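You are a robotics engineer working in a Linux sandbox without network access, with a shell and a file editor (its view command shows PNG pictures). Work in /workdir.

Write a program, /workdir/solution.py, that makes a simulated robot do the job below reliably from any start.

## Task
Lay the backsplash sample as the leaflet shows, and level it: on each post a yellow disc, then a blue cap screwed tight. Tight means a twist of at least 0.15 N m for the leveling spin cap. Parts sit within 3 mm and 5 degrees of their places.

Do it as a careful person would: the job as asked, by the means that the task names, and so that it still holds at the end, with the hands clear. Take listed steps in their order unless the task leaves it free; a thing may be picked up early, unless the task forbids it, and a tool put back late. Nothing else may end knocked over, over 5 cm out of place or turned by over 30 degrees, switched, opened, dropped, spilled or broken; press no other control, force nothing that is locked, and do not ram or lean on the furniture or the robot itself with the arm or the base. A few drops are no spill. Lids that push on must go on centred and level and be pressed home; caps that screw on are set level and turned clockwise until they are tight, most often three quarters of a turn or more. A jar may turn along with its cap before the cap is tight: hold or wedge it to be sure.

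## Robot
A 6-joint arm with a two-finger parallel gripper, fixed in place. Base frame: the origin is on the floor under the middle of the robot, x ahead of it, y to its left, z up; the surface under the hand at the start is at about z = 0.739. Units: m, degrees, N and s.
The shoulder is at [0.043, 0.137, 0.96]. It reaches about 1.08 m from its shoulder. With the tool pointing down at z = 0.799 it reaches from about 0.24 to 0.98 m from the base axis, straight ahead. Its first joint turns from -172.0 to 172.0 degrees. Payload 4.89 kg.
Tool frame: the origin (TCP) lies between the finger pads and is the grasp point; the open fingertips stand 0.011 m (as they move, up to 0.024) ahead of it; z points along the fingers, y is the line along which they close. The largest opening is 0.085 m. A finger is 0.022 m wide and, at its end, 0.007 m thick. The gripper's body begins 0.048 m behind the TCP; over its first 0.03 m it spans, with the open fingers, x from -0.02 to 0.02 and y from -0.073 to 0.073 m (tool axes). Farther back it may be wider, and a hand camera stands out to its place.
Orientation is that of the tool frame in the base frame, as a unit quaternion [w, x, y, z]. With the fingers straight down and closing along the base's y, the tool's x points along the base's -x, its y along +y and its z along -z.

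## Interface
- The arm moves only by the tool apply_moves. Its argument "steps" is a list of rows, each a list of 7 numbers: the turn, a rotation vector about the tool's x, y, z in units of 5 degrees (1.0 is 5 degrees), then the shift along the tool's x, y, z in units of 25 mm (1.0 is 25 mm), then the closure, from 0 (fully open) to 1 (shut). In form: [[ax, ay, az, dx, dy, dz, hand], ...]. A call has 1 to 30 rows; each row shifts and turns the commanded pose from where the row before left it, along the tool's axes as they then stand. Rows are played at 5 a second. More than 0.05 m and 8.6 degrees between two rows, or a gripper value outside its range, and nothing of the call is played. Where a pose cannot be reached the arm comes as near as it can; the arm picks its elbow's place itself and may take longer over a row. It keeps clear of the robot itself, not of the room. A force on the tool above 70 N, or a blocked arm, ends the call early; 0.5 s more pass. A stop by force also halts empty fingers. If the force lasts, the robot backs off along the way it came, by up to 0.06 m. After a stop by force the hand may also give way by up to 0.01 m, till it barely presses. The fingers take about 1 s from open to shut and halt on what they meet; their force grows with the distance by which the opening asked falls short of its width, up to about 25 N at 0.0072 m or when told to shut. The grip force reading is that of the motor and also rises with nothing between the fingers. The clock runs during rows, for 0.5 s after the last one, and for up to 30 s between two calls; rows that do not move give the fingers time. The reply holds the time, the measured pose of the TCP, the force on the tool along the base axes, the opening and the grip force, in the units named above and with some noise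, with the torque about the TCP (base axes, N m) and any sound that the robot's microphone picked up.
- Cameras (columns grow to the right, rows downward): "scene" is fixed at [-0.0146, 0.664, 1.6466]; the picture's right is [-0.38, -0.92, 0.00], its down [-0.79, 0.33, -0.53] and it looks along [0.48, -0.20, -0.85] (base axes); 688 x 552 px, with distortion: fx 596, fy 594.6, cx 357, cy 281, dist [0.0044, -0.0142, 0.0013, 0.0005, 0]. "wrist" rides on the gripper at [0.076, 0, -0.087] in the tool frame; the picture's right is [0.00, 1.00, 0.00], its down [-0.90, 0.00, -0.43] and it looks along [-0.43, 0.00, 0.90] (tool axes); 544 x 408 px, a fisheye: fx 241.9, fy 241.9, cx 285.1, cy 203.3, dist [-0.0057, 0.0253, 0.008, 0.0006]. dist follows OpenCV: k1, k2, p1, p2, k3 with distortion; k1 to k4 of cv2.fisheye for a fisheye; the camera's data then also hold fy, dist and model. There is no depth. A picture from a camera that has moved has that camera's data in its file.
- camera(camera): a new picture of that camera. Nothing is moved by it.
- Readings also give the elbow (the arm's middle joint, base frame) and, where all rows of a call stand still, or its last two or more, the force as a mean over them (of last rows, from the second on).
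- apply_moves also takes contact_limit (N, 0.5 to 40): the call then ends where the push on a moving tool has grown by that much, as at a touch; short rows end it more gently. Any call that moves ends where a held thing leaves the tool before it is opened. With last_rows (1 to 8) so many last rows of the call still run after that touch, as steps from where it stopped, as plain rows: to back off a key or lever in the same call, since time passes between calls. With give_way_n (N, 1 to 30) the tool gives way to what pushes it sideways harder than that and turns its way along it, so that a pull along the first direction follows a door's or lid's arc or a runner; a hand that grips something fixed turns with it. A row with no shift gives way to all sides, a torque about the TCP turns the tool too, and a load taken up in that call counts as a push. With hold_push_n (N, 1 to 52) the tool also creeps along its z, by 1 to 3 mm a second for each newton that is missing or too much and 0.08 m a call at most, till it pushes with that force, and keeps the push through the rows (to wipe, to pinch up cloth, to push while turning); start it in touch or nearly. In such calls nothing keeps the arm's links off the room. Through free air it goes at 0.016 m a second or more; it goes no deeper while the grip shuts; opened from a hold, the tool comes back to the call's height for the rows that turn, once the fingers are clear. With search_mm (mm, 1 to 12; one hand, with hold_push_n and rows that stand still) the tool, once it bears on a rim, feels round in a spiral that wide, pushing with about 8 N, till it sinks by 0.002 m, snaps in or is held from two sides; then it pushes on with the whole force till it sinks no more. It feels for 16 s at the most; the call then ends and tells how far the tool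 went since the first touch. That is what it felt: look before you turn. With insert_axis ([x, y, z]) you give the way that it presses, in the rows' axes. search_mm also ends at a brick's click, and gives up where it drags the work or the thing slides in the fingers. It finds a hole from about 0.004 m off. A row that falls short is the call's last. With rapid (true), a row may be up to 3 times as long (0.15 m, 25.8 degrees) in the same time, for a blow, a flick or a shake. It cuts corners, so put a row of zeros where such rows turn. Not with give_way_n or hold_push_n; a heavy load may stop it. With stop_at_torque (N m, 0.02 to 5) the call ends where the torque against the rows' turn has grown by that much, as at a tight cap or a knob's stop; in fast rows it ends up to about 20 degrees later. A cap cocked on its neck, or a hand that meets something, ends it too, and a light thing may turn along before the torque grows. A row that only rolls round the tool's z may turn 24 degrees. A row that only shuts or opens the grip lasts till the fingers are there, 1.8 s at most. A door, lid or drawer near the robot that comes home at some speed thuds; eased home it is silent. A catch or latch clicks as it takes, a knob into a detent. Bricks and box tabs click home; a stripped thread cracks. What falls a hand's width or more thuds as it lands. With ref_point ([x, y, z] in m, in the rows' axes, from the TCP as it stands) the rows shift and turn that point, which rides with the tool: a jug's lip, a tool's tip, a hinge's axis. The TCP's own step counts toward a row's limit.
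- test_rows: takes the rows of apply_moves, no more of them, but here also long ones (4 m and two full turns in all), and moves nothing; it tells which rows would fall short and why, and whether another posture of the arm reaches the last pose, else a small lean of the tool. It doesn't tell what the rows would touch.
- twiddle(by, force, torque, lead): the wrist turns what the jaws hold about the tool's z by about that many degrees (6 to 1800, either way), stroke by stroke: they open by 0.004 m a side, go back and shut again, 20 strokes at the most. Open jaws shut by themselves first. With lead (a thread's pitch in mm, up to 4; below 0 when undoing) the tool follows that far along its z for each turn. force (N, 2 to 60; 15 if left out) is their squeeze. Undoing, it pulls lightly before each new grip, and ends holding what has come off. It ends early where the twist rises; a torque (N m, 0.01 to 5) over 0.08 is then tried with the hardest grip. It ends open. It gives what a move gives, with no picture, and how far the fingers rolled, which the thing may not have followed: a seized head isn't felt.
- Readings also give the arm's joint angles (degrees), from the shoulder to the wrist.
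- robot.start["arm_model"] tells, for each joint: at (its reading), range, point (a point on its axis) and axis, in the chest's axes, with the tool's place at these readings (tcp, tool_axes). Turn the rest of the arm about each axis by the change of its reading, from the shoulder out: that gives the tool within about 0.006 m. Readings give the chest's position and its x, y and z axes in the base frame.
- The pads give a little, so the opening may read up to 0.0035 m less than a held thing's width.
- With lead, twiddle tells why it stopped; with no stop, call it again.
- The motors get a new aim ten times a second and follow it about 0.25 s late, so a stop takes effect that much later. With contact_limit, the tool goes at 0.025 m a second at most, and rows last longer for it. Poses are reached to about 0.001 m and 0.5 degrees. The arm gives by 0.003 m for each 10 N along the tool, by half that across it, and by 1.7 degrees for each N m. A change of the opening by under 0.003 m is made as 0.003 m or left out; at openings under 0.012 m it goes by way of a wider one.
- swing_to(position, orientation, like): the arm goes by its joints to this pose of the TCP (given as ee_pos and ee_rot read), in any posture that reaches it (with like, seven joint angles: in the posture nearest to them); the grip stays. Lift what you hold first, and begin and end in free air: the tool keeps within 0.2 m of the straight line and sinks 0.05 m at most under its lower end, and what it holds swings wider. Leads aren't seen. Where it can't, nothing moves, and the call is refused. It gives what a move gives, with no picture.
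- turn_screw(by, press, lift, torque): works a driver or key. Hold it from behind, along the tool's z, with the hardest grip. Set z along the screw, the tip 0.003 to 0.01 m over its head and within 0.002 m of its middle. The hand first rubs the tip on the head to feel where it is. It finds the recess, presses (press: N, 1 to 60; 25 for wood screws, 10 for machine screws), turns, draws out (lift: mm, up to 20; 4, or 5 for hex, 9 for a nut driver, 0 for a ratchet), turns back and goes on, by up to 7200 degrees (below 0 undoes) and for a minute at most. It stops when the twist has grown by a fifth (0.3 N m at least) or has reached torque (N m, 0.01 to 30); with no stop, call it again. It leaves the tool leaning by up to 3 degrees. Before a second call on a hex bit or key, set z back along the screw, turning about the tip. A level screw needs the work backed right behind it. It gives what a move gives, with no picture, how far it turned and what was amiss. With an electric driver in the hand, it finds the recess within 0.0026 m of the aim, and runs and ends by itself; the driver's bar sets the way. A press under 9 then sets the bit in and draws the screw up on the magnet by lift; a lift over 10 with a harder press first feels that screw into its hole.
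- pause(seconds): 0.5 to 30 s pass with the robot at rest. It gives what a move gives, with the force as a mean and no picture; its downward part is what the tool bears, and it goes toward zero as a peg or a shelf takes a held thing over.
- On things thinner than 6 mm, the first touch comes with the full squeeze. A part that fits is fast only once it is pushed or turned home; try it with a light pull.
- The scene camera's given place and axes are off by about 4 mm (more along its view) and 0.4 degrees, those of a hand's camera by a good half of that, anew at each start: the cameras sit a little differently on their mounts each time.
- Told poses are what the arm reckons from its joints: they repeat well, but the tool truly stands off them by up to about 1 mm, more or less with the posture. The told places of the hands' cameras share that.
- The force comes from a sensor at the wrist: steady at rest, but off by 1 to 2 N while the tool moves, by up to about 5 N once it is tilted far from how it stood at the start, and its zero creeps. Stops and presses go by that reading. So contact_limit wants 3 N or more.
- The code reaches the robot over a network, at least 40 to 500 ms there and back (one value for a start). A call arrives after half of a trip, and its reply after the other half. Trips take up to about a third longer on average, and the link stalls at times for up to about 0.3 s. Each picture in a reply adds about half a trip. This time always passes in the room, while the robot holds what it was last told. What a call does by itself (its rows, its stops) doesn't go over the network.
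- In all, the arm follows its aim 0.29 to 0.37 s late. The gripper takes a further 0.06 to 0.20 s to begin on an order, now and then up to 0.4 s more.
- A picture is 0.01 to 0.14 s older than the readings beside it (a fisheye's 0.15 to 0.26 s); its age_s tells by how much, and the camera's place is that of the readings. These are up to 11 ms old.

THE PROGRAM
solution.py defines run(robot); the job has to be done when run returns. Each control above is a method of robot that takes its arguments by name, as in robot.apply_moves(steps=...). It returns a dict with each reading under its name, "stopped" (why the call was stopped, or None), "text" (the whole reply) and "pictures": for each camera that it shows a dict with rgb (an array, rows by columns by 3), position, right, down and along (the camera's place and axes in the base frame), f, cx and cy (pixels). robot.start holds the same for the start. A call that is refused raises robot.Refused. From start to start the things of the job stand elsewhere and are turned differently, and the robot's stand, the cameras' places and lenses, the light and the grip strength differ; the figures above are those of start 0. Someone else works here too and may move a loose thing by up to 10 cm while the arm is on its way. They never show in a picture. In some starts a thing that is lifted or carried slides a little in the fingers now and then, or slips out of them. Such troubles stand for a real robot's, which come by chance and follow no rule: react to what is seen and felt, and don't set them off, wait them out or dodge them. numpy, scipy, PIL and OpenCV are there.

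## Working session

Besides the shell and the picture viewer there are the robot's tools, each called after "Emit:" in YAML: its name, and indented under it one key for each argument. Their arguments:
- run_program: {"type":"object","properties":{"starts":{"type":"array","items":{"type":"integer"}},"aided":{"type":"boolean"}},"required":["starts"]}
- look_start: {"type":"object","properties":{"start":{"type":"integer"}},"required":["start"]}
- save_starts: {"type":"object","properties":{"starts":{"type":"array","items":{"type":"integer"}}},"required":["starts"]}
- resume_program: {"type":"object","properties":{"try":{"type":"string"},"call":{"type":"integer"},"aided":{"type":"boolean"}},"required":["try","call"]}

Start 0 reads:
clock: 0.0
ee_pos: [0.5265, 0.1915, 1.0576]
ee_rot: [0.0, 0.0, 1.0, 0.0]
contact_force: [0.0, 0.0, 0.0]
ft_torque: [0.0, 0.0, 0.0]
opening: 0.0851
finger_force: 0.0
joint angles: [6.9, 0.5, 0.0, 102.1, 102.6, 90.0, 6.9]
elbow: [0.0631, 0.0071, 1.3849]
chest position: [-0.0, 0.0, 0.9601]
chest axes: [[1.0, -0.0003, 0.0], [0.0003, 1.0, 0.0], [0.0, 0.0, 1.0]]
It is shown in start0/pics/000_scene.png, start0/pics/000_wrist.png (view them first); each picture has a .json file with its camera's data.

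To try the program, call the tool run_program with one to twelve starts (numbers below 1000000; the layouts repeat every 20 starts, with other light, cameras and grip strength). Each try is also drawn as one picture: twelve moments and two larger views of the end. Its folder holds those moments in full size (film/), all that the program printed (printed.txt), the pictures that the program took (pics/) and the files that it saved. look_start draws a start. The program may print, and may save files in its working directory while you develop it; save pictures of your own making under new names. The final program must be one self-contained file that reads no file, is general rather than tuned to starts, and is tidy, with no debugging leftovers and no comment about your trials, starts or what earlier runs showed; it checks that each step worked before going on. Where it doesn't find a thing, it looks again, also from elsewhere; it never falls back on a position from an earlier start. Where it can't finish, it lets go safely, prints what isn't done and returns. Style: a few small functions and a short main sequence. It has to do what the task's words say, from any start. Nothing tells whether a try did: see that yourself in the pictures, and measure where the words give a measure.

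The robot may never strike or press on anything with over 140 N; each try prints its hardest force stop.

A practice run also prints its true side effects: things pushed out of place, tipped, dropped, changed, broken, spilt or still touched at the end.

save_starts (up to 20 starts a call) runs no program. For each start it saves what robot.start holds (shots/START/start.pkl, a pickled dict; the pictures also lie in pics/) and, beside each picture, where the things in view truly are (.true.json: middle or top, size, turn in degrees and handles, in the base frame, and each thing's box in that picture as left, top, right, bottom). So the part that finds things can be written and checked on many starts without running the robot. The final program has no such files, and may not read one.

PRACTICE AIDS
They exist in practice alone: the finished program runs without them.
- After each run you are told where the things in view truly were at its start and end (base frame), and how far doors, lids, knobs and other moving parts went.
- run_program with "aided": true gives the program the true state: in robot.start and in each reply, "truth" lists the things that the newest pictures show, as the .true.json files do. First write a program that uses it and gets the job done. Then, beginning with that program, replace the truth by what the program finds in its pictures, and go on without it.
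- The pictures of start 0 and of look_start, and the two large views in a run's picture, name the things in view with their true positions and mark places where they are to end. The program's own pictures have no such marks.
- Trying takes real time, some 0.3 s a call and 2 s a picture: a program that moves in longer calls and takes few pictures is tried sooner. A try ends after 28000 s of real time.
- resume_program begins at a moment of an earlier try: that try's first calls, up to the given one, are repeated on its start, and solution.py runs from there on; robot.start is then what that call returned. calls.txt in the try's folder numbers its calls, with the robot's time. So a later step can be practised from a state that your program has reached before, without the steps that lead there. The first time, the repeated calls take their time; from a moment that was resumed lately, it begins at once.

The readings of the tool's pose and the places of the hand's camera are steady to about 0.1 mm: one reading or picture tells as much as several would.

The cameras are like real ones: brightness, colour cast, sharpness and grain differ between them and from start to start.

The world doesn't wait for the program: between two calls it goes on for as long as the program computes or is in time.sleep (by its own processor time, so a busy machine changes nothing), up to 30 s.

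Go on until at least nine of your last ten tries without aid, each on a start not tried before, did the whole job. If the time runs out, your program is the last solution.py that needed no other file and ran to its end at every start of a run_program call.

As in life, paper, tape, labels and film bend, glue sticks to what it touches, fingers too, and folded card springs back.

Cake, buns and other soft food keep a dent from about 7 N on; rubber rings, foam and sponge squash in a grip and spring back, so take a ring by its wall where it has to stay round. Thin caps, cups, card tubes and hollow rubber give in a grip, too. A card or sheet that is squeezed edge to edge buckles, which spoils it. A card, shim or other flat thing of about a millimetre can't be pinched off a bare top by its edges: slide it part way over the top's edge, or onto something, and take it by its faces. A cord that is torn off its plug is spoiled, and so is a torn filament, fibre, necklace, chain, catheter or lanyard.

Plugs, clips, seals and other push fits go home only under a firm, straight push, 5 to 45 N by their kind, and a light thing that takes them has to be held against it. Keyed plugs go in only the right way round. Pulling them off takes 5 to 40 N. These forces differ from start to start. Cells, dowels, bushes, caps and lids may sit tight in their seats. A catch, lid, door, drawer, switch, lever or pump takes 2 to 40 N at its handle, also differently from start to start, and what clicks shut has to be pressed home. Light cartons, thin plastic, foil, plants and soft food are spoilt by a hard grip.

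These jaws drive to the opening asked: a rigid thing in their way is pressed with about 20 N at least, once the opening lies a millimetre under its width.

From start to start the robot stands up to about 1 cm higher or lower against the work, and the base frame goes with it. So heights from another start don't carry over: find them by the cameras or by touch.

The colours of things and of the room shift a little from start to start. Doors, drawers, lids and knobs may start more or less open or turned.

```bash
cd /workdir; ls -laR . | head -50; cat start0/pics/*.json
```

```text
.:
total 16
drwxr-xr-x  4 agent agent 4096 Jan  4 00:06 .
drwxr-xr-x 22 root  root  4096 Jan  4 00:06 ..
drwxr-xr-x  2 agent agent 4096 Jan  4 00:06 pics
drwxr-xr-x  3 agent agent 4096 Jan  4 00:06 start0

./pics:
total 8
drwxr-xr-x 2 agent agent 4096 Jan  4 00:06 .
drwxr-xr-x 4 agent agent 4096 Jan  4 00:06 ..

./start0:
total 12
drwxr-xr-x 3 agent agent 4096 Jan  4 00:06 .
drwxr-xr-x 4 agent agent 4096 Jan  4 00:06 ..
drwxr-xr-x 2 agent agent 4096 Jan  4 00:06 pics

./start0/pics:
total 912
drwxr-xr-x 2 agent agent   4096 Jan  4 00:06 .
drwxr-xr-x 3 agent agent   4096 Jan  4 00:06 ..
-rw-r--r-- 1 agent agent    275 Jan  1  1970 000_scene.json
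-rw-r--r-- 1 agent agent 578310 Jan  1  1970 000_scene.png
-rw-r--r-- 1 agent agent    270 Jan  1  1970 000_wrist.json
-rw-r--r-- 1 agent agent 332240 Jan  1  1970 000_wrist.png
{"position": [-0.0146, 0.664, 1.6466], "right": [-0.3836, -0.9235, 0.0], "down": [-0.7859, 0.3264, -0.5252], "along": [0.485, -0.2015, -0.851], "f": 596.0, "cx": 357.0, "cy": 281.0, "fy": 594.6, "dist": [0.0044, -0.0142, 0.0013, 0.0005, 0], "model": "radial", "age_s": 0.022}{"position": [0.4515, 0.1908, 1.1442], "right": [0.0006, 1.0, -0.0016], "down": [0.9025, 0.0002, 0.4305], "along": [0.4305, -0.0017, -0.9025], "f": 241.9, "cx": 285.1, "cy": 203.3, "fy": 241.9, "dist": [-0.0057, 0.0253, 0.008, 0.0006], "model": "fisheye", "age_s": 0.23}
```

View /workdir/start0/pics/000_scene.png

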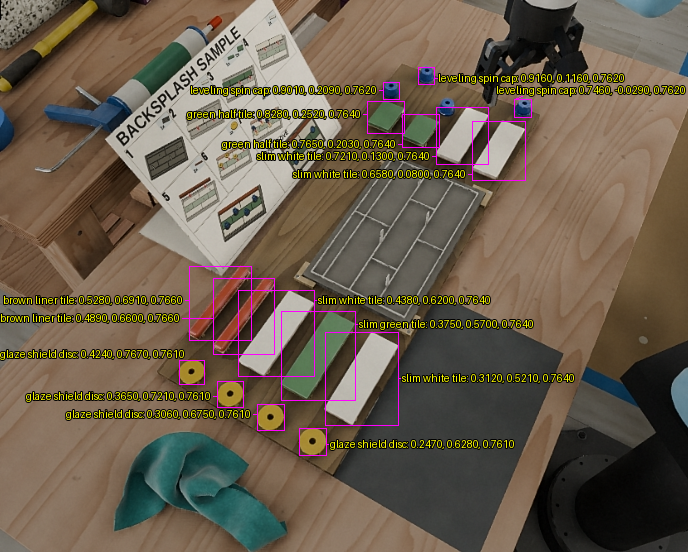

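View /workdir/start0/pics/000_wrist.png

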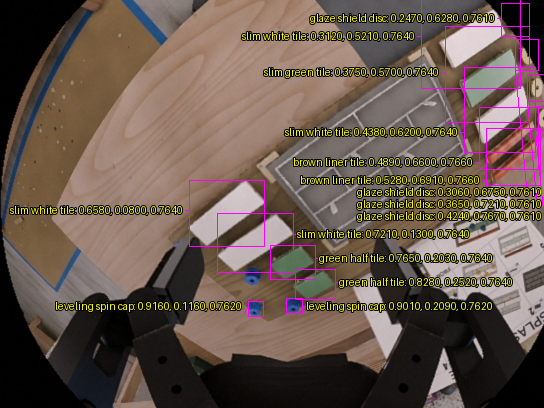

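Emit:
save_starts:
  starts: [0,1,2,3,4,5,6,7,8,9,10,11,12,13,14,15,16,17,18,19]

```text
shots/0: start.pkl, pics/000_scene.true.json, pics/000_wrist.true.json
shots/1: start.pkl, pics/000_scene.true.json, pics/000_wrist.true.json
shots/2: start.pkl, pics/000_scene.true.json, pics/000_wrist.true.json
shots/3: start.pkl, pics/000_scene.true.json, pics/000_wrist.true.json
shots/4: start.pkl, pics/000_scene.true.json, pics/000_wrist.true.json
shots/5: start.pkl, pics/000_scene.true.json, pics/000_wrist.true.json
shots/6: start.pkl, pics/000_scene.true.json, pics/000_wrist.true.json
shots/7: start.pkl, pics/000_scene.true.json, pics/000_wrist.true.json
shots/8: start.pkl, pics/000_scene.true.json, pics/000_wrist.true.json
shots/9: start.pkl, pics/000_scene.true.json, pics/000_wrist.true.json
shots/10: start.pkl, pics/000_scene.true.json, pics/000_wrist.true.json
shots/11: start.pkl, pics/000_scene.true.json, pics/000_wrist.true.json
shots/12: start.pkl, pics/000_scene.true.json, pics/000_wrist.true.json
shots/13: start.pkl, pics/000_scene.true.json, pics/000_wrist.true.json
shots/14: start.pkl, pics/000_scene.true.json, pics/000_wrist.true.json
shots/15: start.pkl, pics/000_scene.true.json, pics/000_wrist.true.json
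shots/16: start.pkl, pics/000_scene.true.json, pics/000_wrist.true.json
shots/17: start.pkl, pics/000_scene.true.json, pics/000_wrist.true.json
shots/18: start.pkl, pics/000_scene.true.json, pics/000_wrist.true.json
shots/19: start.pkl, pics/000_scene.true.json, pics/000_wrist.true.json
```

```bash
cd /workdir; ls -R shots | head -30; cat shots/0/pics/*scene.true.json; nproc; free -g; python3 -c "import cv2,scipy,numpy;print(cv2.__version__,scipy.__version__,numpy.__version__)"
```

```text
shots:
0
1
10
11
12
13
14
15
16
17
18
19
2
3
4
5
6
7
8
9

shots/0:
pics
start.pkl

shots/0/pics:
000_scene.json
000_scene.png
000_scene.true.json
{"time_s": 0.0, "things": [{"name": "slim white tile", "centre": [0.312, 0.521, 0.764], "size": [0.15, 0.05, 0.01], "yaw": -52.0, "tilt": 0, "foot_top_z": [0.759, 0.769], "box": [325, 332, 398, 425]}, {"name": "slim white tile", "centre": [0.658, 0.08, 0.764], "size": [0.15, 0.05, 0.01], "yaw": -52.0, "tilt": 0, "foot_top_z": [0.759, 0.769], "box": [472, 121, 525, 180]}, {"name": "green half tile", "centre": [0.765, 0.203, 0.764], "size": [0.074, 0.05, 0.01], "yaw": -52.0, "tilt": 0, "foot_top_z": [0.759, 0.769], "box": [402, 114, 439, 147]}, {"name": "slim green tile", "centre": [0.375, 0.57, 0.764], "size": [0.15, 0.05, 0.01], "yaw": -52.0, "tilt": 0, "foot_top_z": [0.759, 0.769], "box": [281, 311, 355, 400]}, {"name": "green half tile", "centre": [0.828, 0.252, 0.764], "size": [0.074, 0.05, 0.01], "yaw": -52.0, "tilt": 0, "foot_top_z": [0.759, 0.769], "box": [367, 101, 404, 133]}, {"name": "slim white tile", "centre": [0.438, 0.62, 0.764], "size": [0.15, 0.05, 0.01], "yaw": -52.0, "tilt": 0, "foot_top_z": [0.759, 0.769], "box": [238, 290, 314, 376]}, {"name": "slim white tile", "centre": [0.721, 0.13, 0.764], "size": [0.15, 0.05, 0.01],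 "yaw": -52.0, "tilt": 0, "foot_top_z": [0.759, 0.769], "box": [436, 107, 488, 164]}, {"name": "brown liner tile", "centre": [0.489, 0.66, 0.766], "size": [0.15, 0.02, 0.015], "yaw": -52.0, "tilt": 0, "foot_top_z": [0.759, 0.774], "box": [213, 278, 274, 354]}, {"name": "brown liner tile", "centre": [0.528, 0.691, 0.766], "size": [0.15, 0.02, 0.015], "yaw": -52.0, "tilt": 0, "foot_top_z": [0.759, 0.774], "box": [189, 266, 251, 340]}, {"name": "glaze shield disc", "centre": [0.247, 0.628, 0.761], "size": [0.04, 0.04, 0.004], "yaw": -52.0, "tilt": 0, "foot_top_z": [0.759, 0.763], "box": [299, 428, 326, 455]}, {"name": "glaze shield disc", "centre": [0.306, 0.675, 0.761], "size": [0.04, 0.04, 0.004], "yaw": -52.0, "tilt": 0, "foot_top_z": [0.759, 0.763], "box": [257, 404, 284, 430]}, {"name": "glaze shield disc", "centre": [0.365, 0.721, 0.761], "size": [0.04, 0.04, 0.004], "yaw": -52.0, "tilt": 0, "foot_top_z": [0.759, 0.763], "box": [217, 381, 243, 407]}, {"name": "glaze shield disc", "centre": [0.424, 0.767, 0.761], "size": [0.04, 0.04, 0.004], "yaw": -52.0, "tilt": 0, "foot_top_z": [0.759, 0.763], "box": [179, 360, 204, 384]}, {"name": "leveling spin cap", "centre": [0.746, -0.029, 0.762], "size": [0.036, 0.036, 0.022], "yaw": 134.0, "tilt": 0, "foot_top_z": [0.751, 0.773], "box": [514, 99, 531, 117]}, {"name": "leveling spin cap", "centre": [0.916, 0.116, 0.762], "size": [0.036, 0.036, 0.022], "yaw": -36.0, "tilt": 0, "foot_top_z": [0.751, 0.773], "box": [418, 67, 434, 84]}, {"name": "leveling spin cap", "centre": [0.901, 0.209, 0.762], "size": [0.036, 0.036, 0.022], "yaw": -12.0, "tilt": 0, "foot_top_z": [0.751, 0.773], "box": [383, 82, 399, 99]}]}2
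               total        used        free      shared  buff/cache   available
Mem:               3           0           3           0           0           3
Swap:              0           0           0
4.12.0 1.16.1 2.3.5
```

```bash
cd /workdir; python3 -c "
import pickle
d=pickle.load(open('shots/0/start.pkl','rb'))
for k,v in d.items():
    if k=='pictures':
        for c,p in v.items(): print(c,{a:(b if a!='rgb' else b.shape) for a,b in p.items()})
    else: print(k,repr(v))
"
mkdir -p tmp; python3 -c "
import pickle,cv2,numpy as np
for g in range(0,20,4):
    ims=[pickle.load(open(f'shots/{i}/start.pkl','rb'))['pictures']['scene']['rgb'] for i in range(g,g+4)]
    print([i.shape for i in ims])
    ims=[cv2.resize(i,(688,552)) for i in ims]
    cv2.imwrite(f'tmp/m{g}.png',np.vstack([np.hstack(ims[:2]),np.hstack(ims[2:])])[:,:,::-1])
"
```

```text
stopped None
text 'clock: 0.0\nee_pos: [0.5265, 0.1915, 1.0576]\nee_rot: [0.0, 0.0, 1.0, 0.0]\ncontact_force: [0.0, 0.0, 0.0]\nft_torque: [0.0, 0.0, 0.0]\nopening: 0.0851\nfinger_force: 0.0\njoint angles: [6.9, 0.5, 0.0, 102.1, 102.6, 90.0, 6.9]\nelbow: [0.0631, 0.0071, 1.3849]\nchest position: [-0.0, 0.0, 0.9601]\nchest axes: [[1.0, -0.0003, 0.0], [0.0003, 1.0, 0.0], [0.0, 0.0, 1.0]]'
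clock 0.0
ee_pos [0.5265, 0.1915, 1.0576]
ee_rot [0.0, 0.0, 1.0, 0.0]
contact_force [0.0, 0.0, 0.0]
ft_torque [0.0, 0.0, 0.0]
opening 0.0851
finger_force 0.0
joint angles [6.9, 0.5, 0.0, 102.1, 102.6, 90.0, 6.9]
elbow [0.0631, 0.0071, 1.3849]
chest position [-0.0, 0.0, 0.9601]
chest axes [[1.0, -0.0003, 0.0], [0.0003, 1.0, 0.0], [0.0, 0.0, 1.0]]
scene {'position': array([-0.0146,  0.664 ,  1.6466]), 'right': array([-0.3836, -0.9235,  0.    ]), 'down': array([-0.7859,  0.3264, -0.5252]), 'along': array([ 0.485 , -0.2015, -0.851 ]), 'f': 596.0, 'cx': 357.0, 'cy': 281.0, 'fy': 594.6, 'dist': array([ 0.0044, -0.0142,  0.0013,  0.0005,  0.    ]), 'model': 'radial', 'age_s': 0.022, 'rgb': (552, 688, 3)}
wrist {'position': array([0.4515, 0.1908, 1.1442]), 'right': array([ 6.0e-04,  1.0e+00, -1.6e-03]), 'down': array([9.025e-01, 2.000e-04, 4.305e-01]), 'along': array([ 0.4305, -0.0017, -0.9025]), 'f': 241.9, 'cx': 285.1, 'cy': 203.3, 'fy': 241.9, 'dist': array([-0.0057,  0.0253,  0.008 ,  0.0006]), 'model': 'fisheye', 'age_s': 0.23, 'rgb': (408, 544, 3)}
arm_model {'at': [6.9, 0.49, 0.0, 102.1, 102.59, 89.98, 6.91], 'range': [[-170.0, 170.0], [-95.0, 112.0], [0.0, 0.0], [2.0, 164.0], [-66.0, 273.0], [-170.0, 170.0], [-175.0, 175.0]], 'point': [[0.06, 0.0, 0.0], [0.0434, 0.137, 0.0], [0.0434, 0.137, 0.0], [0.0627, 0.0074, 0.425], [0.4425, 0.0534, 0.3396], [0.4273, 0.1794, 0.3396], [0.5265, 0.1915, 0.2396]], 'axis': [[0.0, 0.0, 1.0], [-0.1202, 0.9928, 0.0], [0.0, 0.0, 0.0], [-0.1202, 0.9928, 0.0], [0.1202, -0.9928, 0.0], [-0.9928, -0.1202, 0.0], [-0.0001, 0.0003, -1.0]], 'slides': [False, False, False, False, False, False, False], 'tcp': [0.5265, 0.1915, 0.0975], 'tool_axes': [[-1.0, 0.0001, 0.0001], [0.0001, 1.0, 0.0003], [-0.0001, 0.0003, -1.0]]}
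[(552, 688, 3), (552, 688, 3), (552, 688, 3), (552, 688, 3)]
[(552, 688, 3), (552, 688, 3), (552, 688, 3), (552, 688, 3)]
[(552, 688, 3), (552, 688, 3), (552, 688, 3), (552, 688, 3)]
[(552, 688, 3), (552, 688, 3), (552, 688, 3), (552, 688, 3)]
[(552, 688, 3), (552, 688, 3), (552, 688, 3), (552, 688, 3)]
```

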